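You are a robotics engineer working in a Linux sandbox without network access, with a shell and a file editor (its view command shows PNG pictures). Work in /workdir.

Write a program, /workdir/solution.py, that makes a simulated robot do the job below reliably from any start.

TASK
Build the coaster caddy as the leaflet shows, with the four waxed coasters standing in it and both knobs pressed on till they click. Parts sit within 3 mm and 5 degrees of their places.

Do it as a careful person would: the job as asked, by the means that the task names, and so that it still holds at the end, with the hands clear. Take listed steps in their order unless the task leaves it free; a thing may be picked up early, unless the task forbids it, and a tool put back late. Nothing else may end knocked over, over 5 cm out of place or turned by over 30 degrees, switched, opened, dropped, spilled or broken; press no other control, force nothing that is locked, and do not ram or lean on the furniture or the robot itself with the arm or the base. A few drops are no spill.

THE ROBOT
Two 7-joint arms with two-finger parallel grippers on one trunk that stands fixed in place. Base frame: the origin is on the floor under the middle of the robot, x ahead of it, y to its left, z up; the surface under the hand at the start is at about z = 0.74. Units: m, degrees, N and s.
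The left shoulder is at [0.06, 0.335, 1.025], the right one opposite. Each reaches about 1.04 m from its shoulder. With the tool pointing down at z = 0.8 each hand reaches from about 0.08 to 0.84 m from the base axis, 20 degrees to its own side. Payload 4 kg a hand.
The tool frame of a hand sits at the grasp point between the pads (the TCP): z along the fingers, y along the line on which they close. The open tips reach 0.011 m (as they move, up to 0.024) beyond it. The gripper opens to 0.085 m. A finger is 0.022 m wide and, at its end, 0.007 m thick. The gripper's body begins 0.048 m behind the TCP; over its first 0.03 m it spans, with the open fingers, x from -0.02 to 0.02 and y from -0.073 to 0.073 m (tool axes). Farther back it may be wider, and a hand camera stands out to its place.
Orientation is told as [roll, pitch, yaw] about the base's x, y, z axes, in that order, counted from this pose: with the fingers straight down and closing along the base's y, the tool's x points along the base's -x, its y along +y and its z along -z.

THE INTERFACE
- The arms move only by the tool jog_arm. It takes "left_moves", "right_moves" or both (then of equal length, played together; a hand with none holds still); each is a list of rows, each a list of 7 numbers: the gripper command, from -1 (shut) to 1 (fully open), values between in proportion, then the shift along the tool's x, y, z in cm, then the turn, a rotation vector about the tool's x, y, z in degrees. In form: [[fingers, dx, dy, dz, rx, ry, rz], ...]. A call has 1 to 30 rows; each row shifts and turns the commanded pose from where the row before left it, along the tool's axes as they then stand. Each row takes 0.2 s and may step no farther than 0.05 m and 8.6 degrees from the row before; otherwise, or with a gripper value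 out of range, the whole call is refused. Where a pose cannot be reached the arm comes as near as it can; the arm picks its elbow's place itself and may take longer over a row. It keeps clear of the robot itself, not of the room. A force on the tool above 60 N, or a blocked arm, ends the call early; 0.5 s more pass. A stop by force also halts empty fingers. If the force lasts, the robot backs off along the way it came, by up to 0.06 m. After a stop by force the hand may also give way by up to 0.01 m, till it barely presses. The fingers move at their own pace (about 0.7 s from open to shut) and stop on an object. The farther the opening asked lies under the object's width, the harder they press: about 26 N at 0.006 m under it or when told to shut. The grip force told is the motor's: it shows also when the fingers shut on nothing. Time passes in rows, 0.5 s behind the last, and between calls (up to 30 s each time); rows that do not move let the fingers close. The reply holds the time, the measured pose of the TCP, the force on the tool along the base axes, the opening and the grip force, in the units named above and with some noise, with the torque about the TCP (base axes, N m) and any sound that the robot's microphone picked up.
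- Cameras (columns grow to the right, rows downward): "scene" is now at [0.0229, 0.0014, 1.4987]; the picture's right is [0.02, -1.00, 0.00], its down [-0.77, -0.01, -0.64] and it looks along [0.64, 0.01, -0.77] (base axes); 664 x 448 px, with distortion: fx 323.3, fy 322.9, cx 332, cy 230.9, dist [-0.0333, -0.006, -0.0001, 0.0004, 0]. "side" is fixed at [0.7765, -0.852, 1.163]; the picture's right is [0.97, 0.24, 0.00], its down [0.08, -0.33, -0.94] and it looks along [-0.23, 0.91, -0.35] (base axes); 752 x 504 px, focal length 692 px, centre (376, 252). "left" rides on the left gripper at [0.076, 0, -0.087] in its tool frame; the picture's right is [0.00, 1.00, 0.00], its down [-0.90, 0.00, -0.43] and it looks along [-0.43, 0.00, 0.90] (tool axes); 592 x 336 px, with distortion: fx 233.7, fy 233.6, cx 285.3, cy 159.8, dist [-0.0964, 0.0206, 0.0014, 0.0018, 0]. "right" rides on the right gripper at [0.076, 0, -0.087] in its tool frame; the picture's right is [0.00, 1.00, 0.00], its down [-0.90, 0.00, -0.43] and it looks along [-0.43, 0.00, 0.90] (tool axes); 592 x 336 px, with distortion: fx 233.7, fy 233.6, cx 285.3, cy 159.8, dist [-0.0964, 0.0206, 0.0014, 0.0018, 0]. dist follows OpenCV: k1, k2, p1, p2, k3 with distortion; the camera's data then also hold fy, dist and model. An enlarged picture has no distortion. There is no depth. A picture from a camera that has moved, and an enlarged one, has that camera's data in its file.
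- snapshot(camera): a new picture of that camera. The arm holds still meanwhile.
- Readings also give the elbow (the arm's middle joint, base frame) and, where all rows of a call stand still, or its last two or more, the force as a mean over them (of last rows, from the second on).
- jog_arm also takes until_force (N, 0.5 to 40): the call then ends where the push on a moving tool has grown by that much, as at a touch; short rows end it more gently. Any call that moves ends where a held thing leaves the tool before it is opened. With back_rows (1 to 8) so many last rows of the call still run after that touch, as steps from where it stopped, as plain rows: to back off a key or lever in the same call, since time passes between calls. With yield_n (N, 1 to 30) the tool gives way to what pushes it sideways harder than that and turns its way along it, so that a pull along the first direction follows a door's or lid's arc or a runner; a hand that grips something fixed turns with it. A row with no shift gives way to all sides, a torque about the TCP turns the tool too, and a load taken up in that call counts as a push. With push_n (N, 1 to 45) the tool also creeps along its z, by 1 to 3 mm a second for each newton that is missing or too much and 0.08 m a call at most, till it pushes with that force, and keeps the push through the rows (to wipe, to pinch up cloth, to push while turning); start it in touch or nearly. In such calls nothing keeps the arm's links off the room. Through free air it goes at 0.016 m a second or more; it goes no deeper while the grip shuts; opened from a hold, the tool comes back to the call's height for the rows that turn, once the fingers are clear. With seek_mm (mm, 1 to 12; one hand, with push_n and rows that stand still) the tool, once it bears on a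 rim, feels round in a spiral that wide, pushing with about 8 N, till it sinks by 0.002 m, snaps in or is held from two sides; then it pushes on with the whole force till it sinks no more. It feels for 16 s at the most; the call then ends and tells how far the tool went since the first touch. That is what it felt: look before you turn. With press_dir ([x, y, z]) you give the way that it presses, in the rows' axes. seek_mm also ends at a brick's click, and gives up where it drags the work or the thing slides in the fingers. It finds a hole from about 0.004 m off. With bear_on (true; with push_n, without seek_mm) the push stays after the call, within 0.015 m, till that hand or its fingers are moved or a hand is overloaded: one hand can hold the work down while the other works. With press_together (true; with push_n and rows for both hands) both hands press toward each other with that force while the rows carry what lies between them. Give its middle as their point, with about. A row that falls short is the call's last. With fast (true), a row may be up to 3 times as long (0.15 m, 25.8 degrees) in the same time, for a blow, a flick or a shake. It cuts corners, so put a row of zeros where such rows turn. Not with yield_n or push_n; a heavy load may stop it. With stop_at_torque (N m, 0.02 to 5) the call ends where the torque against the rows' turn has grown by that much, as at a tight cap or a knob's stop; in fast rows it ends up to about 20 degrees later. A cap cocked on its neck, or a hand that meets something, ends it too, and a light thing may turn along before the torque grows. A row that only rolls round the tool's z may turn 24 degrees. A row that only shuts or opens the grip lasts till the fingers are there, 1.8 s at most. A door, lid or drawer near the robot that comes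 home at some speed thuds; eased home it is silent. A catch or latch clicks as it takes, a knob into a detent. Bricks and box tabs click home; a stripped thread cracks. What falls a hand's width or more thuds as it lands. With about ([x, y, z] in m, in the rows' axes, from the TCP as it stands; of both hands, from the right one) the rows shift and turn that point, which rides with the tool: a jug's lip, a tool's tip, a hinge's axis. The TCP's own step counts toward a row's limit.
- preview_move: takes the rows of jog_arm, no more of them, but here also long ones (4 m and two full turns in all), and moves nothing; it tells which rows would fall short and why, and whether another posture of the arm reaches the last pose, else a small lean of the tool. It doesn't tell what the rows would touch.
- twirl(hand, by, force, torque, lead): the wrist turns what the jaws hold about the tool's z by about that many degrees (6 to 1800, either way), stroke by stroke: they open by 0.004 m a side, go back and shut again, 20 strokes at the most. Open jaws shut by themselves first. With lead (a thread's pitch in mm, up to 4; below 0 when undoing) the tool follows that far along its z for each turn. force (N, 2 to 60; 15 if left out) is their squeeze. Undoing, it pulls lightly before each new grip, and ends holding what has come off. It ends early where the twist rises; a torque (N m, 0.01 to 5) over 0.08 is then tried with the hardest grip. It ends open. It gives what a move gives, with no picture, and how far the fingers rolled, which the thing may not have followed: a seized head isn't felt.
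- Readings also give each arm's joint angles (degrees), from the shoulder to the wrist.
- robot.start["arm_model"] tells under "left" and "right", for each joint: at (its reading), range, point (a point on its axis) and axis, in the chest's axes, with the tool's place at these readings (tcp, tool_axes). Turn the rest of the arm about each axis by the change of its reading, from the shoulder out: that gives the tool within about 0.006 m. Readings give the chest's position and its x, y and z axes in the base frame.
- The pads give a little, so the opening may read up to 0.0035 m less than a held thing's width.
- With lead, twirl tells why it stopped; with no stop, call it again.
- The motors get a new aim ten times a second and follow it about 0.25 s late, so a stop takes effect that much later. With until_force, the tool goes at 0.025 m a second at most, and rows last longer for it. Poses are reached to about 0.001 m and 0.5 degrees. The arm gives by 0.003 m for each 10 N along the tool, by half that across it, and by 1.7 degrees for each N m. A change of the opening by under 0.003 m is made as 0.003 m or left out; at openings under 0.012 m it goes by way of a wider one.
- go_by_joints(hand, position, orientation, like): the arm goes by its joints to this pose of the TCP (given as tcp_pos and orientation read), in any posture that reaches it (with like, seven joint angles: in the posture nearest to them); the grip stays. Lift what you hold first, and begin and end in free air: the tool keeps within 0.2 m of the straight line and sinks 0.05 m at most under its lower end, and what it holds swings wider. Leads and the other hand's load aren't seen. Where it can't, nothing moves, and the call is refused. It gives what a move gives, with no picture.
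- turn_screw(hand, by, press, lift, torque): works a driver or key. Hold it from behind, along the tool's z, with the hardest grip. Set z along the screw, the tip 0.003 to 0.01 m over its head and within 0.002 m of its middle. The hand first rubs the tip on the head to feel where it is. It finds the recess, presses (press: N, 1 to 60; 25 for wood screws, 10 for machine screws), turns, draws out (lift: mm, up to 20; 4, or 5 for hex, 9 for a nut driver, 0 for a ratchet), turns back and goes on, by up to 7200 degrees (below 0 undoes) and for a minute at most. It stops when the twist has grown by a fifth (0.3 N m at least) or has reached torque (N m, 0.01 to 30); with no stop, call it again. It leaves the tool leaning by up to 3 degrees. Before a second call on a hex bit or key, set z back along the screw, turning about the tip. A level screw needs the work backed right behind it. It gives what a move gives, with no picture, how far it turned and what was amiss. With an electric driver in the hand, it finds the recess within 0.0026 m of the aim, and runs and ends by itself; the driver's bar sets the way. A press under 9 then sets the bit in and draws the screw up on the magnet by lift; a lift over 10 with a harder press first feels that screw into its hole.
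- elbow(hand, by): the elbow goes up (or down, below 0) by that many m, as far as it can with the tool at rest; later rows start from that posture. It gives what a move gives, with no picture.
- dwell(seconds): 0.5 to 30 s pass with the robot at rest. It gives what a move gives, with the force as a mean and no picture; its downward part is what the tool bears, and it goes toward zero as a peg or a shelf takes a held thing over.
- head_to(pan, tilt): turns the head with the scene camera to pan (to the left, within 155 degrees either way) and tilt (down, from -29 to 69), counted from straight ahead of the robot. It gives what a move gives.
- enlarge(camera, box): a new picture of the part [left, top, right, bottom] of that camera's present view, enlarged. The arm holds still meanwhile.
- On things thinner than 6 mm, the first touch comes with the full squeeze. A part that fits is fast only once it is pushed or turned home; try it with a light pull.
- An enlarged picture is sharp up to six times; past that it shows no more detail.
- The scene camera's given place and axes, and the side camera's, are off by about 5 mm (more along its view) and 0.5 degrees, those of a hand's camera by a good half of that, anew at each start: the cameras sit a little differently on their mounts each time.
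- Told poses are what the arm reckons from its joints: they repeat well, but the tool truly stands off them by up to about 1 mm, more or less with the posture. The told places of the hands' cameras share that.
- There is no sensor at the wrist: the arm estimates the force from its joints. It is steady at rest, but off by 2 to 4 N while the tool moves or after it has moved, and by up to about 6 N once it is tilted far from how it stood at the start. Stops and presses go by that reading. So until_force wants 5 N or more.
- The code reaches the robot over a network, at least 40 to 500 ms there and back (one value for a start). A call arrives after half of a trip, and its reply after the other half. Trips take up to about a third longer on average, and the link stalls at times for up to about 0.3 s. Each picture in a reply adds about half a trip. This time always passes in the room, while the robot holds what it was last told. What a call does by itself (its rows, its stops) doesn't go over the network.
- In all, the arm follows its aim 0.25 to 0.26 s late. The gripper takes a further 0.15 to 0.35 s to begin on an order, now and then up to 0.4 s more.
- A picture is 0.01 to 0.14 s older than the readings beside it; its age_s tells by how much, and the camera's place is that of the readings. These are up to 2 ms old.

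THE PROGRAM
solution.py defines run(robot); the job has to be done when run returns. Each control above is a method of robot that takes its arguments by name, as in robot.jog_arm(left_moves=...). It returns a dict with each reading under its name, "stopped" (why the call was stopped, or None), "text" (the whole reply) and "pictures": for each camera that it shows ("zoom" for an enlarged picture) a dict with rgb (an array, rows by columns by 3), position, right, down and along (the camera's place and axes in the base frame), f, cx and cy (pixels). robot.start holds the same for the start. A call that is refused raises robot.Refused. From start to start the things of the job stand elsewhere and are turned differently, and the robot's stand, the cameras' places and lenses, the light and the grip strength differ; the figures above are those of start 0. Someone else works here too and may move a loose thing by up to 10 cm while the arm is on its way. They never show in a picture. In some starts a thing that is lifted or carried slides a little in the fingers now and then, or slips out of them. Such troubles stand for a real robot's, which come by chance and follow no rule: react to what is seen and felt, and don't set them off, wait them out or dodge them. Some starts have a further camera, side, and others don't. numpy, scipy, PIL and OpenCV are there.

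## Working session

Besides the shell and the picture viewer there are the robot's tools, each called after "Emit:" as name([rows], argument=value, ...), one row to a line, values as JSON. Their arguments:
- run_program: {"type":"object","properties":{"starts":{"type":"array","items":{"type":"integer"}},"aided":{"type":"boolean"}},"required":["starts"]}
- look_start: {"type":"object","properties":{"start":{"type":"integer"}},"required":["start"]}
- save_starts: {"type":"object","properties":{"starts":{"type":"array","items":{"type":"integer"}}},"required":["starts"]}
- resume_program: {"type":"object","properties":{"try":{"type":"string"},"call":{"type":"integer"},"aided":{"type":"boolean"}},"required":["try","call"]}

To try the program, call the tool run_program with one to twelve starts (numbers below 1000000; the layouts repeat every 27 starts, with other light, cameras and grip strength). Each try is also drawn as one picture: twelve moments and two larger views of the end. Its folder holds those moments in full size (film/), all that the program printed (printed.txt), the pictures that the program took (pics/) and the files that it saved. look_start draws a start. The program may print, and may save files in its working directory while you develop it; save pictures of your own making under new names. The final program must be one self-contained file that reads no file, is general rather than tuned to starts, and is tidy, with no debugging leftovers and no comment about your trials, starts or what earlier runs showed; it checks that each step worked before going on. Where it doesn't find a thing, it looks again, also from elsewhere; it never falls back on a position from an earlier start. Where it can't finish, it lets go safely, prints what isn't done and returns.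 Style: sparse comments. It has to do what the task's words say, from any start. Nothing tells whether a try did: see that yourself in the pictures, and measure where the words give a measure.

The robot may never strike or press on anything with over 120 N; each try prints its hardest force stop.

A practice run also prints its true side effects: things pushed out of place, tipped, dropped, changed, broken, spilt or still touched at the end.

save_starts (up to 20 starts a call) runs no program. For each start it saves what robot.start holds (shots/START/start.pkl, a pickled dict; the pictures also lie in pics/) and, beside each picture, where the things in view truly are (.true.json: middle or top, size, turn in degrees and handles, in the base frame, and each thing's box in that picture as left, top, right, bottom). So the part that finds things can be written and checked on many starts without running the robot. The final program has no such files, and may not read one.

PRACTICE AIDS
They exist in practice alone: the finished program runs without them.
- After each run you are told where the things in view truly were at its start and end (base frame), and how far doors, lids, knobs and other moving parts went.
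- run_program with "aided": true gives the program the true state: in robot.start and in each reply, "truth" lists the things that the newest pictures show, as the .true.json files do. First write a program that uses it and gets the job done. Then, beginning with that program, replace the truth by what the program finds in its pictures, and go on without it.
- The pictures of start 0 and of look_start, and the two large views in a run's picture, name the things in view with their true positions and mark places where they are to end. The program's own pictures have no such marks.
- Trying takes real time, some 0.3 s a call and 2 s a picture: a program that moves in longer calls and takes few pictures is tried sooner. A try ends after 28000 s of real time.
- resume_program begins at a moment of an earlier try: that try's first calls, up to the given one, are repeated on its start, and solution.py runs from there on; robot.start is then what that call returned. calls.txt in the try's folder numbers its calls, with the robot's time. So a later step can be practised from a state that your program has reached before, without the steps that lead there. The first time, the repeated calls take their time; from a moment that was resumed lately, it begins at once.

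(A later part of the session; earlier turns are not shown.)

```bash
cd /workdir && grep -n "PLAN\|TROUBLE\|LOCATED\|truth\|DROP\|STATE" runs/066_start156/log.txt | cut -c1-260 | tail -60
```

```text
334: 519 TROUBLE the coaster slipped out
361: 554 LOCATED coaster True loose [('(256.5 -112.2 747.5 | [ 90.   -0.  152.7])', array([278.3, -70. , 747.5]))] fitted 5
362: 554       truth [([0.435, 0.099, 0.792], 0.0, 90), ([0.435, 0.053, 0.792], 0.0, 90), ([0.278, -0.07, 0.747], 63.0, 0), ([0.399, -0.167, 0.793], -36.0, 90), ([0.637, -0.181, 0.873], -94.0, 0)]
363: 554 STATE at call 248
365: 559 PLAN coaster Drag right cost -0.90 part (256.5 -112.2 747.5 | [ 90.   -0.  152.7]) grip (0.0 23.7 47.5 | [ 90.   0. 180.]) rock 0 seat False 0.0
404: 607 LOCATED coaster True loose [('(277.4 -22.3 747.5 | [-90.    0.  -90.7])', array([324.9, -22.8, 747.5]))] fitted 5
405: 607       truth [([0.435, 0.099, 0.792], 0.0, 90), ([0.435, 0.053, 0.792], 0.0, 90), ([0.325, -0.023, 0.747], 89.0, 0), ([0.399, -0.167, 0.793], -36.0, 90), ([0.637, -0.181, 0.873], -94.0, 0)]
406: 607 STATE at call 284
408: 610 PLAN coaster Pivot right cost 0.12 part (277.4 -22.3 747.5 | [-90.    0.  -90.7]) grip (-7.7 -22.5 -21.6 | [-177.2  -86.   -92.7]) rock 0 seat False 0.0
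421: 628 STATE at call 295
423: 631 PLAN coaster Grip right cost 4.27 part (371.2 -23.2 740.0 | [ 0.   0.  89.5]) grip (40.2 -0.0 103.6 | [  0. -10. 180.]) rock 0 seat (13.0 0.0 -14.0 | [  0.   0. -90.]) 2
467: 675 STATE at call 320
469: 677 PLAN coaster Grip right cost 4.11 part (436.4 51.4 745.0 | [ 0.   0.  -0.5]) grip (43.2 -0.0 102.6 | [  0. -20. 180.]) rock 0 seat (-13.0 0.0 -14.0 | [  0.   0. -90.]) 2
518: 721 STATE at call 348
520: 724 PLAN coaster Grip right cost 4.46 part (436.8 97.4 745.0 | [ 0.   0.  -0.5]) grip (40.2 -0.0 103.6 | [  0. -10. 180.]) rock 0 seat (-39.0 0.0 -14.0 | [  0.   0. -90.]) 2
566: 771 TROUBLE the coaster doesn't sit right
593: 803 LOCATED coaster True loose [('(348.4 -228.5 754.0 | [ -0.    9.  -35.1])', array([ 354.4, -232.7,  800.9]))] fitted 7
594: 803       truth [([0.355, -0.233, 0.8], -35.0, 90), ([0.369, -0.211, 0.793], -35.0, 90), ([0.383, -0.19, 0.793], -35.0, 90), ([0.398, -0.168, 0.793], -35.0, 90), ([0.637, -0.181, 0.873], -94.0, 0)]
595: 803 STATE at call 399
596: 806 TROUBLE the coaster can't be reached
623: 853 LOCATED coaster True loose [('(348.7 -229.0 753.8 | [ -0.    8.7 -35.3])', array([ 354.6, -233.1,  800.8]))] fitted 7
624: 853       truth [([0.355, -0.233, 0.8], -35.0, 90), ([0.369, -0.211, 0.793], -35.0, 90), ([0.383, -0.19, 0.793], -35.0, 90), ([0.398, -0.168, 0.793], -35.0, 90), ([0.637, -0.181, 0.873], -94.0, 0)]
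625: 853 STATE at call 424
626: 856 TROUBLE the coaster can't be reached
654: 896 LOCATED coaster True loose [('(348.7 -228.5 753.8 | [  0.2   8.8 -35.2])', array([ 354.6, -232.8,  800.8]))] fitted 7
655: 896       truth [([0.355, -0.233, 0.8], -35.0, 90), ([0.369, -0.211, 0.793], -35.0, 90), ([0.383, -0.19, 0.793], -35.0, 90), ([0.398, -0.168, 0.793], -35.0, 90), ([0.637, -0.181, 0.873], -94.0, 0)]
656: 896 STATE at call 450
657: 898 TROUBLE the coaster can't be reached
684: 937 LOCATED coaster True loose [('(348.8 -228.8 753.6 | [ -0.    8.7 -35.3])', array([ 354.6, -233. ,  800.6]))] fitted 7
685: 937       truth [([0.355, -0.233, 0.8], -35.0, 90), ([0.369, -0.211, 0.793], -35.0, 90), ([0.383, -0.19, 0.793], -35.0, 90), ([0.398, -0.168, 0.793], -35.0, 90), ([0.637, -0.181, 0.873], -94.0, 0)]
686: 937 STATE at call 475
687: 939 TROUBLE the coaster can't be reached
714: 971 LOCATED coaster True loose [('(349.6 -228.0 753.9 | [  0.7   8.6 -35.2])', array([ 355.1, -232.5,  800.9]))] fitted 7
715: 971       truth [([0.355, -0.233, 0.8], -35.0, 90), ([0.369, -0.211, 0.793], -35.0, 90), ([0.383, -0.19, 0.793], -35.0, 90), ([0.398, -0.168, 0.793], -35.0, 90), ([0.637, -0.181, 0.873], -94.0, 0)]
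716: 971 STATE at call 500
717: 972 TROUBLE the coaster can't be reached
744:1003 LOCATED coaster True loose [('(348.9 -228.8 753.9 | [ -0.    8.7 -35.2])', array([ 354.8, -232.9,  800.8]))] fitted 7
745:1003       truth [([0.355, -0.233, 0.8], -35.0, 90), ([0.369, -0.211, 0.793], -35.0, 90), ([0.383, -0.19, 0.793], -35.0, 90), ([0.398, -0.168, 0.793], -35.0, 90), ([0.637, -0.181, 0.873], -94.0, 0)]
746:1003 STATE at call 525
747:1004 TROUBLE the coaster can't be reached
775:1047 LOCATED coaster True loose [('(348.6 -228.8 753.8 | [ -0.1   8.9 -35.2])', array([ 354.6, -233. ,  800.7]))] fitted 7
776:1047       truth [([0.355, -0.233, 0.8], -35.0, 90), ([0.369, -0.211, 0.793], -35.0, 90), ([0.383, -0.19, 0.793], -35.0, 90), ([0.398, -0.168, 0.793], -35.0, 90), ([0.637, -0.181, 0.873], -94.0, 0)]
777:1047 STATE at call 551
778:1049 TROUBLE the coaster can't be reached
805:1085 LOCATED coaster True loose [('(351.0 -225.3 754.0 | [  2.5   8.9 -35.2])', array([ 355.8, -231.2,  800.9]))] fitted 7
806:1085       truth [([0.355, -0.233, 0.8], -35.0, 90), ([0.369, -0.211, 0.793], -35.0, 90), ([0.383, -0.19, 0.793], -35.0, 90), ([0.398, -0.168, 0.793], -35.0, 90), ([0.637, -0.181, 0.873], -94.0, 0)]
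807:1085 STATE at call 576
808:1086 TROUBLE the coaster can't be reached
835:1124 LOCATED coaster True loose [('(348.6 -228.8 754.0 | [ -0.1   8.9 -35.4])', array([ 354.6, -233. ,  800.9]))] fitted 7
836:1124       truth [([0.355, -0.233, 0.8], -35.0, 90), ([0.369, -0.211, 0.793], -35.0, 90), ([0.383, -0.19, 0.793], -35.0, 90), ([0.398, -0.168, 0.793], -35.0, 90), ([0.637, -0.181, 0.873], -94.0, 0)]
837:1124 STATE at call 601
838:1125 TROUBLE the coaster can't be reached
864:1158 LOCATED coaster True loose [('(348.5 -229.1 753.8 | [ -0.2   8.8 -35.2])', array([ 354.5, -233.2,  800.7]))] fitted 7
865:1158       truth [([0.355, -0.233, 0.8], -35.0, 90), ([0.369, -0.211, 0.793], -35.0, 90), ([0.383, -0.19, 0.793], -35.0, 90), ([0.398, -0.168, 0.793], -35.0, 90), ([0.637, -0.181, 0.873], -94.0, 0)]
866:1158 STATE at call 625
867:1159 TROUBLE the coaster can't be reached
894:1191 LOCATED coaster True loose [('(348.9 -229.4 753.7 | [ -0.2   8.6 -35.4])', array([ 354.7, -233.4,  800.7]))] fitted 7
895:1191       truth [([0.355, -0.233, 0.8], -35.0, 90), ([0.369, -0.211, 0.793], -35.0, 90), ([0.383, -0.19, 0.793], -35.0, 90), ([0.398, -0.168, 0.793], -35.0, 90), ([0.637, -0.181, 0.873], -94.0, 0)]
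896:1191 STATE at call 650
897:1192 TROUBLE the coaster can't be reached
```

```bash
cd /workdir && wc -l dev/p*.py && cat dev/p5_job.py
```

```text
   352 dev/p1_geom.py
   443 dev/p2_vision.py
   279 dev/p3_arm.py
   431 dev/p4_kit.py
   733 dev/p5_job.py
    46 dev/plan_test.py
  2284 total


# ---------------------------------------------------------------- the job

HEADS = [dict(pan=-8, tilt=56), dict(pan=5, tilt=50), dict(pan=-20, tilt=62)]
WORKSPACE = np.array([(0.18, 0.38, TABLE), (0.18, -0.6, TABLE), (0.8, 0.45, 1.03), (0.95, -0.5, 1.0)])


class Odds:
    """Where an opening may lie (mm), judged by the touches that have missed it."""
    GRID = np.moveaxis(np.indices((71, 71)), 0, -1) * 0.2 - 7

    def __init__(self, about, play):
        self.about, self.play = about, np.array(play)
        self.chance = sum(share / size ** 2 * np.exp(-0.5 * (norm(self.GRID) / size) ** 2)
                          for share, size in ((0.85, 0.9), (0.15, 2.4)))

    def missed(self, at):
        self.chance *= 1 - 0.9 * np.prod(ramp(abs(self.GRID + self.about - at) - self.play, 0.3, -0.3), -1)

    def best(self):
        within = ndimage.uniform_filter(self.chance, (self.play * 10).astype(int) | 1, mode="constant")
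        hit = ndimage.gaussian_filter(within, 2)
        return self.about + self.GRID[np.unravel_index((hit * (1 - 1e-3 * norm(self.GRID))).argmax(), hit.shape)]


@dataclass
class Plan:
    arm: Arm
    part: Part
    grip: Grip
    cost: float
    seat: np.ndarray = None  # the part on the base; None if it is only to be set down elsewhere
    put: np.ndarray = None  # the tool's pose as it sets it down
    tilt: float = 0.0
    lead: float = 1.0  # the part's leading end
    G: np.ndarray = None  # the part in the tool frame, while it is held
    width: float = 0.0
    watch: Watch = None
    slid: bool = False

    def take(self):
        return self.part.T @ self.grip.rock @ self.grip.T

    def opening(self):
        return self.grip.width + self.grip.play

    def held(self):
        return self.arm.T @ self.G

    def squared(self):
        """The held part in the tool frame, as flat jaws leave it."""
        G = turning(self.G[:3, :3] @ self.grip.T[:3, 1], (0, 1, 0)) @ self.G
        G[:3, 3] = self.G[0, 3], -G[1, :3] @ self.grip.T[:3, 3], self.G[2, 3]
        return G

    def load(self):
        """The part in the tool frame; if it has slid, in all the ways that it may hang."""
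        shape = self.part.kind.shape.moved(inverse(self.grip.T) if self.G is None else self.G)
        if not self.slid:
            return shape
        pad, down = pose((0, 0, 0.014)), -UP @ self.arm.T[:3, :3]
        x, _, z = shape.middle() - pad[:3, 3]
        swing = 2 * wrap(np.degrees(np.arctan2(down[0], down[2]) - np.arctan2(x, z)))
        sunk = pose(0.008 * down) @ pad
        return total(shape.moved(sunk @ pose(pitch=a) @ inverse(pad)) for a in np.linspace(0, swing, 5))

    def way_in(self, height):
        """The part's pose in the frame of its seat, at this height."""
        heights, *values = np.transpose(self.part.kind.way_in)
        shift, slope = (self.lead * np.interp(height / MM, heights, v) for v in values)
        return pose((shift * MM, 0, height + self.part.kind.rest), 0, slope, self.tilt)


class Job:
    def __init__(self, robot):
        self.robot = robot
        self.failures = (Trouble, robot.Refused)
        self.arms = [Arm(robot, side) for side in ("left", "right")]
        self.bench = Bench()
        self.holding = None  # the plan of the part in a hand
        self.spot = None  # where the part in work was last known
        self.tried = []  # the arms and grips used since a part was last fitted

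    # -------- moving

    def route(self, arm, B, margin=0.03):
        """A path for the open hand that rises no higher than it must and ends straight over B."""
        obstacles, hand = self.bench.obstacles(), hand_shape(OPEN)
        way = [arm.aim] + arm.sweep(arm.aim, B)
        need = []
        for T in way:
            while clearance(hand.moved(T), obstacles, margin) < margin:
                T = raised(T, 0.015)
            need.append(T[2, 3])
        need = np.minimum(np.maximum.accumulate(need), np.maximum.accumulate(need[::-1])[::-1])
        way = [raised(T, z - T[2, 3]) for T, z in zip(way, ndimage.maximum_filter1d(need, 3))]
        return line(arm.aim, way[0], 0.02), paced(way, margin + 0.005)

    def make_way(self, arm):
        for other in self.arms:
            if other is not arm:
                self.park(other)
        self.untangle(arm)

    def untangle(self, arm):
        """Brings an arm that has wound up back to its usual posture, high over the bench."""
        if arm.tangled():
            reach = wrist(arm.aim) - arm.shoulder
            arm.follow([shifted(arm.aim, 0.04 * unit(UP + unit(reach * (1, 1, 0)) * np.sign(0.5 - norm(reach))))])
            for path in self.route(arm, arm.home):
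                arm.follow(path)
            if arm.T[2, 3] < 1.06:
                raise Trouble(f"the {arm.side} arm is stuck")
            arm.go_home()

    def way_to(self, arm, B, onward=()):
        """A route to over B that the arm can follow, as well as these poses after it; or None."""
        for margin in (0.03, 0.012):
            rise, across = self.route(arm, B, margin)
            if arm.can_follow(rise + across + list(onward)):
                return rise, across
        return None

    def can_travel(self, arm, B, onward=()):
        self.make_way(arm)
        return self.way_to(arm, B, onward) is not None

    def travel(self, arm, B, command=1.0):
        rise, across = self.way_to(arm, B) or self.route(arm, B)
        self.move(arm, rise)
        arm.command = command
        self.move(arm, across)

    def move(self, arm, path, **options):
        stopped = arm.follow(path, **options)
        self.check_hold()
        if stopped:
            raise Trouble(f"the {arm.side} hand was stopped: {stopped}")

    def park(self, arm):
        if gap(arm.T, arm.rest)[0] < 0.03:
            return
        if self.bench.row is None:
            up = raised(arm.aim, max(0.0, 1.08 - arm.T[2, 3]))
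            self.move(arm, line(arm.aim, up, 0.03) + arm.sweep(up, arm.rest))
        else:
            self.untangle(arm)
            self.travel(arm, arm.rest)

    def check_hold(self):
        plan = self.holding
        if plan:
            self.spot = apply(plan.held(), plan.part.kind.shape.middle())
            if plan.part.kind is END and 0.006 < plan.arm.width < plan.width - 0.002:
                plan.G, plan.width, plan.slid = inverse(plan.arm.T) @ raised(plan.held(), -0.04), plan.arm.width, True
                raise Trouble("the end piece slid down to its peg")
            if plan.arm.width < plan.width - 0.005:
                self.holding = None
                raise Trouble(f"the {plan.part.kind.name} slipped out")

    # -------- looking

    def overview(self, head):
        for arm in self.arms:
            self.park(arm)
        self.robot.head_to(**head)
        whole = Picture(self.robot.snapshot(camera="scene")["pictures"]["scene"])
        corners = whole.project(WORKSPACE)
        box = np.clip([corners.min(0), corners.max(0)], 0, whole.size).astype(int).ravel().tolist()
        return Picture(self.robot.enlarge(camera="scene", box=box)["pictures"]["zoom"])

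    def survey(self):
        for arm in self.arms:
            arm.calibrate(self.robot.start["pictures"][arm.side])
        for picture in map(self.overview, HEADS):
            if self.bench.lay_out(picture):
                self.bench.find_loose(picture, True)
                return
        raise Trouble("the kit wasn't found")

    def look_round(self, spot):
        """Pictures of a spot from four sides."""
        arm = self.arms[int(spot[1] < 0.03)]
        things, obstacles = self.bench.things(), self.bench.obstacles()
        near = spot + 0.02 * (np.indices((3, 3, 2)).reshape(3, -1).T - (1, 1, 0))
        near = near[things.distance(near) > 0]
        views = []
        for yaw, lean in product(np.arange(0, 360, 30) + RANDOM.uniform(0, 30), (0, 15, 30)):
            for back in np.arange(0.11, 0.33, 0.03):
                T = tool(spot, yaw, lean) @ pose((0, 0, -back))
                if clearance(hand_shape(OPEN).moved(T), obstacles) >= 0.03:
                    eye = apply(T, CAMERA[:3, 3])
                    hidden = np.any([solid.hides(near, eye) for solid in things.solids], 0).sum() / 18
                    cost = 2 * arm.strain(T) ** 2 + 3 * back + 2 * hidden - lean / 100 + RANDOM.uniform(0, 0.2)
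                    views.append((cost, T, unit(eye - spot)))
                    break
        pictures, sides = [], []
        while views and len(pictures) < 4:
            costs = [cost + 2 * max([np.exp(-(norm(side - other) / 0.6) ** 2) for other in sides], default=0)
                     for cost, _, side in views]
            _, T, side = views.pop(np.argmin(costs))
            if self.can_travel(arm, T):
                self.travel(arm, T)
                pictures.append(arm.look())
                sides.append(side)
        return pictures

    def look_near(self, kind, spot):
        self.bench.unsure = column(spot, 0.12, spot[2] + kind.shape.reach())
        pictures = self.look_round(np.r_[spot[:2], min(spot[2], TABLE + 0.05)])
        if not all([self.bench.check_base(picture) for picture in pictures]):
            self.look_for_base()
        return len(pictures) > 1 and self.bench.find_stray(pictures, kind, spot)

    def look_all_over(self, kind, head):
        picture, before = self.overview(head), self.bench.missing(kind)
        self.bench.find_loose(picture, True)
        spots = self.bench.unexplained(picture, kind) + [self.bench.base[:3, 3] + 0.03 * UP]
        return self.bench.missing(kind) < before or any(self.look_near(kind, spot) for spot in spots)

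    def look_for(self, kind):
        """Looks for a missing part where it was last, then all over the bench, and all that again if need be."""
        found = any((self.spot is not None and self.look_near(kind, self.spot)) or self.look_all_over(kind, head)
                    for head in HEADS)
        self.spot = None
        if not found:
            raise Lost(f"the {kind.name} wasn't found")

    def look_for_base(self):
        if not any(self.bench.find_base(picture) for picture in map(self.overview, HEADS)):
            raise Trouble("the base wasn't found")
        self.bench.rough.add("base")

    def sight(self, plan):
        """Checks the held part and measures it against the caddy, in one picture."""
        arm, part = plan.arm, plan.part
        picture = arm.look()
        self.check_hold()
        if part.slides < 3 and plan.watch.slid(picture, part.kind.slide):
            plan.slid, part.slides = True, part.slides + 1
            raise Trouble(f"the {part.kind.name} slid in the fingers")
        held = Guess(part.kind.shape.moved(plan.G), arm.T, spread(0, 0.4, 0, 0.3, 0, 0.3))
        plan.G = inverse(arm.T) @ fit([picture], held, self.bench.things(), 0.002).T @ plan.G
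        if not self.bench.check_base(picture, part.kind.shape.moved(plan.held())):
            raise Trouble("the caddy isn't where it was")

    # -------- planning

    def seat_choices(self, kind):
        seats = self.bench.free_seats(kind)
        done = [part.T for part in self.bench.fitted if part.kind is kind]
        if kind is COASTER:  # along the row, all facing one way
            seats = [min(seats, key=lambda S: min(gap(S, T)[0] for T in done))] if done else [seats[0], seats[-1]]
        far = max(seats, key=lambda S: gap(self.bench.base @ S, self.bench.fixed["stand"])[0])
        for S, turn, tilt in product(seats, kind.turns, kind.tilts):
            seat = S @ pose(yaw=turn)
            if not (kind is COASTER and done and gap(seat, done[0])[1] > 90):
                yield seat, tilt, 1.0 * (kind is END and S is not far) + abs(tilt) / 20

    def goal(self, plan):
        """The tool's pose with the part in its seat."""
        return self.bench.base @ plan.seat @ pose(roll=plan.tilt) @ plan.grip.T

    def takes(self, part, grips):
        for arm, grip in product(self.arms, grips):
            plan = Plan(arm, part, grip, grip.cost)
            T = plan.take()
            if T[2, 2] < -0.35 and arm.lifting_strain(T) <= 1.1:
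                plan.cost += 0.7 * self.tried.count((arm, grip))
                plan.cost += arm.lifting_strain(T) ** 2 + gap(arm.T, T)[0] / 2 + arm.turn_to(T) / 900
                yield plan

    def roomy(self, plans):
        """The cheapest of these plans that leave the hand room, with the cost of their tightness."""
        rooms, best = {}, []
        for plan in sorted(plans, key=lambda plan: plan.cost):
            if len(best) >= 6 and plan.cost > sorted(p.cost for p in best)[5]:
                break
            if plan.grip not in rooms:
                rooms[plan.grip] = self.bench.room(plan.take(), plan.opening(), plan.part)
            if rooms[plan.grip] > 0.0005:
                room = 0.012
                if plan.seat is not None:
                    room = self.bench.room(self.goal(plan), plan.grip.width + 0.004, plan.part)
                plan.cost += 3 * (1 - rooms[plan.grip] / 0.012) ** 2 + 3 * (1 - room / 0.012) ** 2
                best += [plan] if room > -0.004 * (plan.part.kind is COASTER) else []  # its neighbour tips aside
        return sorted(best, key=lambda plan: plan.cost)

    def plans(self, part):
        """The ways to fit this part."""
        found = []
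        for start, (seat, tilt, cost) in product(self.takes(part, part.kind.grips), self.seat_choices(part.kind)):
            plan, arm = replace(start, seat=seat, tilt=tilt, lead=np.sign(start.grip.T[0, 3] + 1e-6)), start.arm
            put = self.goal(plan)
            strain = arm.lifting_strain(put)
            plan.cost += cost + strain ** 2 + abs(arm.winding(put) - arm.winding(plan.take())) / 600
            found += [plan] if strain <= 1.1 else []
        return self.roomy(found)

    def carry_way(self, plan, A, B):
        hand, relief = hand_shape(plan.grip.width), self.bench.relief(plan.part)
        return plan.arm.lowest_way(A, B, hand, plan.load(), relief, from_here=plan.G is not None)

    def seat_plan(self, parts):
        routed = []
        for plan in sorted((plan for part in parts for plan in self.plans(part)), key=lambda plan: plan.cost)[:12]:
            if len(routed) >= 3 and plan.cost + 0.3 > min(other.cost for other, _ in routed):
                break
            hover = raised(self.goal(plan), plan.part.kind.hover + plan.part.kind.rest)
            on, _, toll = self.carry_way(plan, plan.take(), hover)
            plan.cost += 2 * max(map(plan.arm.strain, on)) ** 2 + toll / 3
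            routed.append((plan, on))
        for plan, on in sorted(routed, key=lambda pair: pair[0].cost):
            if self.can_travel(plan.arm, drawn_back(plan.take(), 0.06), [plan.take()] + on + [self.goal(plan)]):
                return plan
        return None

    def as_if(self, part, T, planner):
        """What a planner would give if the part lay at T."""
< truncated lines 328-431 >
...pot = part.middle()

    # -------- the steps

    def approach(self, kind):
        """Brings a hand over a part of this kind and looks at it; None if things aren't as planned."""
        plan = self.choose(kind)
        before, self.spot = plan.part.T, plan.part.middle()
        self.tried.append((plan.arm, plan.grip))
        self.travel(plan.arm, drawn_back(plan.take(), 0.06))
        picture = plan.arm.look()
        if not self.bench.update(picture, plan.part):
            self.look_for_base()
        elif plan.part in self.bench.loose:
            if kind is KNOB and self.bench.lies_down(picture, plan.part):
                self.forget(plan.part)
            elif gap(before, plan.part.T)[0] < 0.03 and self.bench.room(plan.take(), plan.opening(), plan.part) > 0.0:
                return plan
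        return None

    def come_down(self, plan, T):
        arm = plan.arm
        arm.command = 2 * plan.opening() / OPEN - 1
        over = drawn_back(T, min(0.15, arm.T[2, 3] - T[2, 3]))
        self.move(arm, line(arm.aim, over, 0.01) + [over] * 3)
        self.move(arm, line(over, T, 0.005), until_force=10)

    def pivot(self, plan):
        arm, part, grip = plan.arm, plan.part, plan.grip
        self.forget(part)
        self.come_down(plan, plan.take())
        idle = arm.force
        self.move(arm, line(arm.aim, grip.way[0], 0.002), bearing=True)
        if (arm.force - idle) @ grip.out > 2.5:
            self.move(arm, grip.way[1:], bearing=True)
            part.T = grip.stood
            self.bench.loose.append(part)
            self.spot = part.middle()
        slowly = line(arm.aim, raised(arm.aim, 0.008), 0.0005)
        self.move(arm, slowly + [raised(arm.aim, z) for z in (0.012, 0.02, 0.035, 0.05)])

    def drag(self, plan):
        arm, way = plan.arm, self.drag_way(plan, plan.put)
        self.forget(plan.part)
        if way:
            self.come_down(plan, raised(way[0], 0.008))
            arm.follow(line(arm.aim, raised(way[0], -0.005), 0.0015), until_force=5)
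            way = paced(way[:1] + way, 0.004)
            for piece in np.array_split(np.array(way), len(way) // 25 + 1):
                arm.follow([raised(T, arm.aim[2, 3] - T[2, 3]) for T in piece], push_n=6)
            self.spot = arm.T[:3, 3] + TIP * arm.T[:3, 2]
            self.move(arm, line(arm.aim, raised(arm.aim, 0.04), 0.008))

    def take(self, plan):
        arm, part = plan.arm, plan.part
        self.forget(part)
        self.come_down(plan, plan.take())
        arm.grip(0.0)
        if not -0.004 < arm.width - plan.grip.width < 0.002:
            raise Trouble(f"the fingers didn't close on the {part.kind.name}")
        plan.G = inverse(arm.T) @ part.T @ plan.grip.rock
        plan.G, plan.width, self.holding = plan.squared(), arm.width, plan
        plan.watch = Watch(arm.look(), plan.load().moved(arm.T), self.bench.things())

    def seating(self, plan, height, offset=(0, 0)):
        """The tool pose that holds the part at this height over its seat."""
        goal = self.bench.base @ plan.seat @ shifted(plan.way_in(height), np.r_[offset, 0] * MM)
        T = goal @ inverse(plan.squared())
        return shifted(T, goal[:3, 3] - (T @ plan.G)[:3, 3])

    def standing(self, plan):
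        """The held part's offset from its way in (mm) and its height over its seat."""
        at = apply(inverse(self.bench.base @ plan.seat), plan.held()[:3, 3]) - plan.part.kind.rest * UP
        return (at - plan.way_in(at[2])[:3, 3])[:2] / MM, at[2]

    def carry(self, plan):
        """Brings the held part over its seat, with a look before the narrow stretch."""
        arm = plan.arm
        for leg in range(6):
            hover = self.seating(plan, plan.part.kind.hover)
            distance, angle = gap(arm.T, hover)
            if leg and distance < 0.008 and angle < 8:
                return
            way, roomy, _ = self.carry_way(plan, arm.aim, hover)
            self.move(arm, way[:roomy])
            if leg or len(way) - roomy < 4:
                self.move(arm, paced([arm.aim] + way[roomy:] + [hover], 0.005), until_force=9)
            self.sight(plan)
        raise Trouble(f"the {plan.part.kind.name} didn't get over its place")

    def feel_in(self, plan):
        """Lowers the held part; where it catches, tries likely places round about. True once it is home."""
        arm, kind = plan.arm, plan.part.kind
        gates = np.array(list(kind.gates)) * MM
        wanted = aimed = np.zeros(2)
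        height, caught, gate, odds = kind.hover, np.inf, None, None
        for _ in range(22):
            last = max([-0.006, *gates[gates + 0.004 < height] + 0.0025])
            steps = [height]
            while steps[-1] > last:
                near = any(-0.004 < steps[-1] - z < 0.005 for z in (*gates, 0.0, -0.004))
                steps.append(max(last, steps[-1] - (0.0012 if near else 0.004)))
            down = [self.seating(plan, z, aimed) for z in steps]
            lift = raised(arm.aim, max(0.0, down[0][2, 3] - arm.aim[2, 3]))
            stopped = arm.follow([lift] + line(lift, down[0], 0.002, 1) + down, until_force=7)
            self.check_hold()
            at, height = self.standing(plan)
            if height < -0.003 - kind.rest:  # it gives way in the fingers, or nothing is under it
                return False
            if height < (4 + kind.slide) * MM and (stopped or last < 0):
                return True
            if stopped or height > last + 0.002:
                nearest = min(kind.gates, key=lambda z: abs(z - height / MM))
                if nearest == gate and height < caught - 0.004:  # it gives way in the fingers
                    return False
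                if height < caught - 0.0025:
                    caught, gate, odds = height, nearest, Odds(wanted, kind.gates[nearest])
                if height < caught + 0.002:
                    odds.missed(at)
                wanted = odds.best()
                height += 0.0025
            aimed = wanted + np.clip(0.6 * (aimed - at), -1, 1)
        return False

    def insert(self, plan):
        for _ in range(3):
            self.carry(plan)
            if self.feel_in(plan):
                return
            offset, height = self.standing(plan)
            hover = plan.part.kind.hover
            heights = np.arange(min(height + 0.004, hover), hover + 0.002, 0.004)
            self.move(plan.arm, [self.seating(plan, z, offset) for z in heights])
        raise Trouble(f"the {plan.part.kind.name} didn't go home")

    def reach_in(self, arm, T):
        """Brings the shut fingers down to T."""
        if norm(T[:2, 3] - arm.aim[:2, 3]) > 0.02 or abs(wrap(heading(T) - heading(arm.aim))) > 20:
            self.travel(arm, raised(T, 0.04), -1.0)
        arm.grip(0.0)
        over = raised(T, arm.aim[2, 3] - T[2, 3])
        self.move(arm, line(arm.aim, over, 0.008) + line(over, raised(T, 0.025), 0.012))
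        self.move(arm, line(arm.aim, T, 0.004), until_force=10)

    def feel_top(self, arm, touch):
        """Sets the shut fingers on a part; returns how much higher than at that pose they stand."""
        self.reach_in(arm, raised(touch, 0.008))
        arm.follow(line(arm.aim, raised(touch, -0.006), 0.0012), until_force=7)
        return arm.T[2, 3] - touch[2, 3]

    def press_home(self, plan):
        """Presses lightly on a part's top; True if it is home."""
        top = plan.part.kind.shape.points()[:, 2].max() * UP
        touch = touching(self.goal(plan), apply(self.bench.base @ plan.seat, top), -UP)
        proud = self.feel_top(plan.arm, touch)
        self.move(plan.arm, line(plan.arm.aim, drawn_back(touch, 0.05), 0.008))
        return abs(proud) < 0.0022

    def presser(self, top):
        """The handiest arm to press on a point from above, and its pose there."""
        choices = []
        for arm, turn, lean in product(self.arms, range(0, 360, 30), (0, 12, -12, 24, -24, 36, -36)):
            T = touching(tool(top, heading(arm.aim) + turn, lean), top, -UP)
            cost = arm.lifting_strain(T) ** 2 + gap(arm.T, T)[0] + arm.turn_to(T) / 200 + abs(lean) / 40
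            choices.append((cost, arm, T))
        choices = sorted(choices, key=lambda choice: choice[0])[:15]
        return min(choices, key=lambda choice: choice[0] - 300 * min(self.bench.room(choice[2], 0.0), 0.008))[1:]

    def click(self, knob):
        """Presses a knob that sits on its peg, harder and harder, till it clicks and stays so."""
        self.bench.fitted.remove(knob)
        self.spot = apply(self.bench.base @ knob.T, 0.022 * UP)
        arm, touch = self.presser(self.spot)
        self.make_way(arm)
        arm.clicked = False
        if self.feel_top(arm, touch) > -0.004:
            for force in (22, 30, 38):
                if not arm.clicked:
                    arm.follow(line(arm.aim, raised(arm.aim, -0.0004 * force), 0.001), until_force=force)
        self.move(arm, line(arm.aim, drawn_back(touch, 0.05), 0.008))
        if not arm.clicked:
            raise Trouble("the knob didn't click")
        self.bench.fitted.append(replace(knob, clicked=True))
        self.spot = None

    def pushes(self, plan):
        """For each end of a rail, the tool's pose as it pushes the rail just past its seat; the handier end first."""
        found = []
        for end, lean in product((1, -1), (0, 12, 24, 36)):
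            turned = pose(pitch=end * lean) @ tool((0, 0, 0), heading(plan.grip.T))
            T = self.bench.base @ plan.seat @ touching(turned, (end * 0.082, 0, 0.014), np.array([-end, 0, 0]))
            room = self.bench.room(T, 0.0, plan.part)
            found.append((plan.arm.lifting_strain(T) ** 2 + 3 * (1 - room / 0.012) ** 2 + abs(lean - 12) / 60, end, T))
        found.sort(key=lambda push: push[0])
        other = [push for push in found if push[1] != found[0][1] and push[0] < 4]
        return [(end, T) for _, end, T in found[:1] + other[:1]]

    def push_along(self, plan, pushes):
        """Pushes a rail that lies in its slots to and fro till it is home."""
        arm = plan.arm
        for end, T in (pushes * 3)[:3]:
            out = end * 0.011 * (self.bench.base @ plan.seat)[:3, 0]
            start = shifted(T, out + 0.011 * UP)
            self.reach_in(arm, start)
            arm.follow(line(arm.aim, T, 0.0012), until_force=9)
            self.move(arm, line(arm.aim, shifted(T, out), 0.004) + line(shifted(T, out), raised(start, 0.04), 0.01))
            if self.press_home(plan):
                return True
        return False

    def let_go(self, arm):
        self.holding = None
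        arm.grip(arm.width + (0.005 if abs(arm.width - 0.015) < 0.002 else 0.012))
        self.move(arm, line(arm.aim, drawn_back(arm.aim, 0.07), 0.008))

    def put_down(self, plan):
        """Sets the held part on a free spot of the bench, or failing that on whatever is under it."""
        arm, part = plan.arm, plan.part
        spots = (spot for onward in (self.next_plans, None) for spot in islice(self.free_spots(plan, onward), 6))
        for P, T, way in spots:
            if arm.can_follow(way + [T]):
                self.move(arm, way)
                arm.follow(line(arm.aim, raised(T, -0.012), 0.002), until_force=12 if plan.slid else 6)
                self.check_hold()
                part.T, part.rough, part.stray = settled(part.kind, P), False, True
                self.bench.loose.append(part)
                break
        else:
            height = part.kind.shape.bottom(plan.held()) - TABLE
            arm.follow(line(arm.aim, raised(arm.aim, -height - 0.005), 0.003), until_force=6)
        self.let_go(arm)

    def sits_right(self, plan):
        """Whether the part shows in its seat; its cross edges tell the most about its height."""
        plan.arm.grip(0.05)
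        picture, bench, shape = plan.arm.look(), self.bench, plan.part.kind.shape
        base_seen = bench.check_base(picture, shape.moved(bench.base @ plan.seat))
        whole = fit([picture], Guess(shape, bench.base @ plan.seat, spread(0.7, 0.7, 4, 2, 1, 0.5)), bench.things())
        across = Shape(shape.solids, [shape.marks[abs(shape.marks["along"][:, 1]) > 0.7]])
        ends = fit([picture], Guess(across, whole.T, spread(1, 0, 0.7, 0, 0.5, 0)), bench.things(), 0.002)
        return base_seen and whole.change[2] < 0.0025 and min(whole.match, ends.match) > 0.53

    def fit_one(self, kind):
        plan = self.approach(kind)
        if not plan:
            return
        {Grip: self.take, Pivot: self.pivot, Drag: self.drag}[type(plan.grip)](plan)
        if plan.seat is None:
            return
        pushes = self.pushes(plan) if kind is RAIL else None
        plan.lead = pushes[0][0] if pushes else plan.lead
        self.insert(plan)
        self.let_go(plan.arm)
        plan.part.T = plan.seat
        if kind is RAIL:
            home = self.push_along(plan, pushes)
        else:
            home = kind is KNOB or self.sits_right(plan) or (kind is not COASTER and self.press_home(plan))
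        if not home:
            raise Trouble(f"the {kind.name} doesn't sit right")
        self.bench.fitted.append(plan.part)
        self.spot, self.tried = None, []

    def free_hands(self):
        if self.holding:
            self.put_down(self.holding)
        for arm in self.arms:
            if arm.command < 0 and arm.width > 0.004 and arm.command < 2 * arm.width / OPEN - 1.2:
                self.let_go(arm)

    def do_step(self, kind):
        trouble = Trouble(f"the {kind.name} couldn't be taken")
        for _ in range(len(kind.seats) + 14):
            try:
                self.free_hands()
                if self.bench.missing(kind) and (self.spot is not None or not self.bench.loose_ones(kind)):
                    self.look_for(kind)
                if self.bench.loose_ones(kind):
                    self.fit_one(kind)
                for knob in [part for part in self.bench.fitted if part.kind is KNOB and not part.clicked]:
                    self.click(knob)
            except self.failures as failure:
                trouble = failure
            if not self.bench.free_seats(kind):
                return
            if isinstance(trouble, Lost) and not self.bench.loose_ones(kind):
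                break
        raise trouble

    def finish(self):
        for step in [self.free_hands] + [partial(self.park, arm) for arm in self.arms]:
            try:
                step()
            except self.failures as failure:
                print("The hands aren't clear:", failure)

    def build(self):
        self.survey()
        for kind in STEPS:
            self.do_step(kind)


def run(robot):
    job = Job(robot)
    try:
        job.build()
    except Exception as failure:  # whatever it was, the hands must still let go
        left = [f"{len(job.bench.free_seats(kind))} x {kind.name}" for kind in STEPS if job.bench.free_seats(kind)]
        print(f"Stopped: {failure}. Not fitted: {', '.join(left)}.")
    job.finish()
```

```bash
cd /workdir && sed -n 325,435p dev/p5_job.py
```

```text
    def upright_takes(self, part):
        return self.roomy(self.takes(part, part.upright_grips()))

    def pivots(self, part):
        """The ways to stand this part up where it lies."""
        grips = [Pivot(part, wall, along, pose(roll=-away) @ pose(pitch=aside) @ tool((0, 0, 0), yaw),
                       cost=abs(aside) / 50 + 0.3 * (yaw % 180 == 0))
                 for wall, along in self.bench.walls_at(part.kind, part.T)
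                 for yaw, away, aside in product(range(0, 360, 90), (4, 14), (0, 20, -20))]
        things, hand, found = self.bench.things(part) + self.bench.keep_off, hand_shape(0.0), []
        for plan in self.roomy(self.takes(part, grips)):
            way = plan.grip.way[::9]
            if all(plan.arm.lifting_strain(T) < 1 and clearance(hand.moved(T), things, 0.002) > 0.001 for T in way):
                found.append(plan)
        return found if found and self.as_if(part, found[0].grip.stood, self.upright_takes) else []

    def pivot_plan(self, parts):
        for plan in sorted((plan for part in parts for plan in self.pivots(part)), key=lambda plan: plan.cost):
            way = [plan.take()] + plan.grip.way
            if self.can_travel(plan.arm, drawn_back(way[0], 0.06), way + [raised(way[-1], 0.08)]):
                return plan
        return None

    def next_plans(self, part):
        """The ways to fit this part, or to stand it up if it has fallen over."""
        return self.plans(part) or self.pivots(part)

    def drag_way(self, plan, B):
        """The tool's level way to over B, straight or along the bench's front; None if something would be met."""
        A, row, shares = plan.take(), self.bench.row, np.linspace(0, 1, 17)
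        things, hand = self.bench.things(plan.part), hand_shape(plan.opening())
        part = plan.part.placed().moved(inverse(A))
        least = clearance(part.moved(A), things, 0.004) - 0.001
        turns = plan.arm.turns(A, B, shares, False)
        if gap(*turns[:2])[1] > 100 / 16:
            return None
        B = raised(B, (A - B)[2, 3])
        for lane in (None, -0.12, -0.14, -0.16, -0.18, -0.2):
            a, b = (T if lane is None else shifted(T, row[:3, 1] * (lane - (inverse(row) @ T)[1, 3])) for T in (A, B))
            along = [shifted(R, (a + s * (b - a))[:3, 3]) for R, s in zip(turns, shares)]
            way = line(A, a, 0.01) + along + line(b, B, 0.01)
            if all(clearance(part.moved(T), things, 0.004) > least for T in way):
                return [A] + way if all(clearance(hand.moved(T), things, 0.004) > 0 for T in way) else None
        return None

    def free_spots(self, plan, onward):
        """The handiest places for the part from which that planner gets on; each with the tool's pose and way there."""
        arm, part, bench, dragged = plan.arm, plan.part, self.bench, isinstance(plan.grip, Drag)
        A, G = (plan.take(), inverse(plan.grip.T)) if plan.G is None else (arm.aim, plan.G)
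        down, shape = plan.grip.down, part.kind.shape
        down = shifted(down, -np.r_[apply(down, shape.middle())[:2], shape.bottom(down)])
        by_walls = bench.wall_places(part.kind, down) if onward == self.next_plans else []
        things, load = bench.things(part) + bench.keep_off, plan.load()

        def cost(T):
            return 2 * arm.lifting_strain(T) ** 2 + gap(A, T)[0] * 2 + abs(arm.winding(T) - arm.winding(A)) / 300

        for margin in (0.004,) if by_walls else (0.025, 0.007):
            apart, tried = 0.015 if by_walls else 0.07, [A]
            for T in sorted((P @ inverse(G) for P in by_walls or bench.free_places(part, down, margin)), key=cost):
                if cost(T) >= 3.5 or len(tried) >= 30:
                    break
                if (all(d > apart or angle > 25 for d, angle in (gap(T, other) for other in tried))
                        and clearance(load.moved(T), things) > margin
                        and bench.room(T, plan.opening(), part) > margin / 3):
                    tried.append(T)
                    way = self.drag_way(plan, T) if dragged else True
                    if way and (not onward or self.as_if(part, T @ G, onward)):
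                        yield T @ G, T, way if dragged else self.carry_way(plan, A, T)[0]

    def shift_plan(self, parts, onward, moves):
        """A way to bring one of these parts, by one of its moves, to where that planner gets on."""
        plans = [plan for part in parts for plan in self.roomy(self.takes(part, moves(part)))]
        for plan in sorted(plans, key=lambda plan: plan.cost)[:6]:
            for _, plan.put, way in islice(self.free_spots(plan, onward), 6):
                if self.can_travel(plan.arm, drawn_back(plan.take(), 0.06), [plan.take()] + way + [plan.put]):
                    return plan
        return None

    def choose(self, kind):
        parts = self.bench.loose_ones(kind)
        strays, laid_out = [part for part in parts if part.stray], [part for part in parts if not part.stray]
        if kind.wood == "pale":  # from the open end of their holder
            laid_out = sorted(laid_out, key=lambda part: gap(part.T, self.bench.base)[0])[:1]
        planners = [self.seat_plan, self.pivot_plan]
        planners += [partial(self.shift_plan, onward=onward, moves=moves)
                     for onward in (self.next_plans, self.upright_takes, None)
                     for moves in (Part.flat_grips, Part.upright_grips, Part.drags)]
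        for group, planner in product((strays, laid_out), planners):
            plan = planner(group)
            if plan:
                return plan
        self.forget((strays + laid_out)[0])
        raise Trouble(f"the {kind.name} can't be reached")

    def forget(self, part):
        """Has a part looked for afresh."""
        self.bench.loose.remove(part)
        self.spot = part.middle()

    # -------- the steps

    def approach(self, kind):
        """Brings a hand over a part of this kind and looks at it; None if things aren't as planned."""
        plan = self.choose(kind)
        before, self.spot = plan.part.T, plan.part.middle()
        self.tried.append((plan.arm, plan.grip))
        self.travel(plan.arm, drawn_back(plan.take(), 0.06))
        picture = plan.arm.look()
        if not self.bench.update(picture, plan.part):
```

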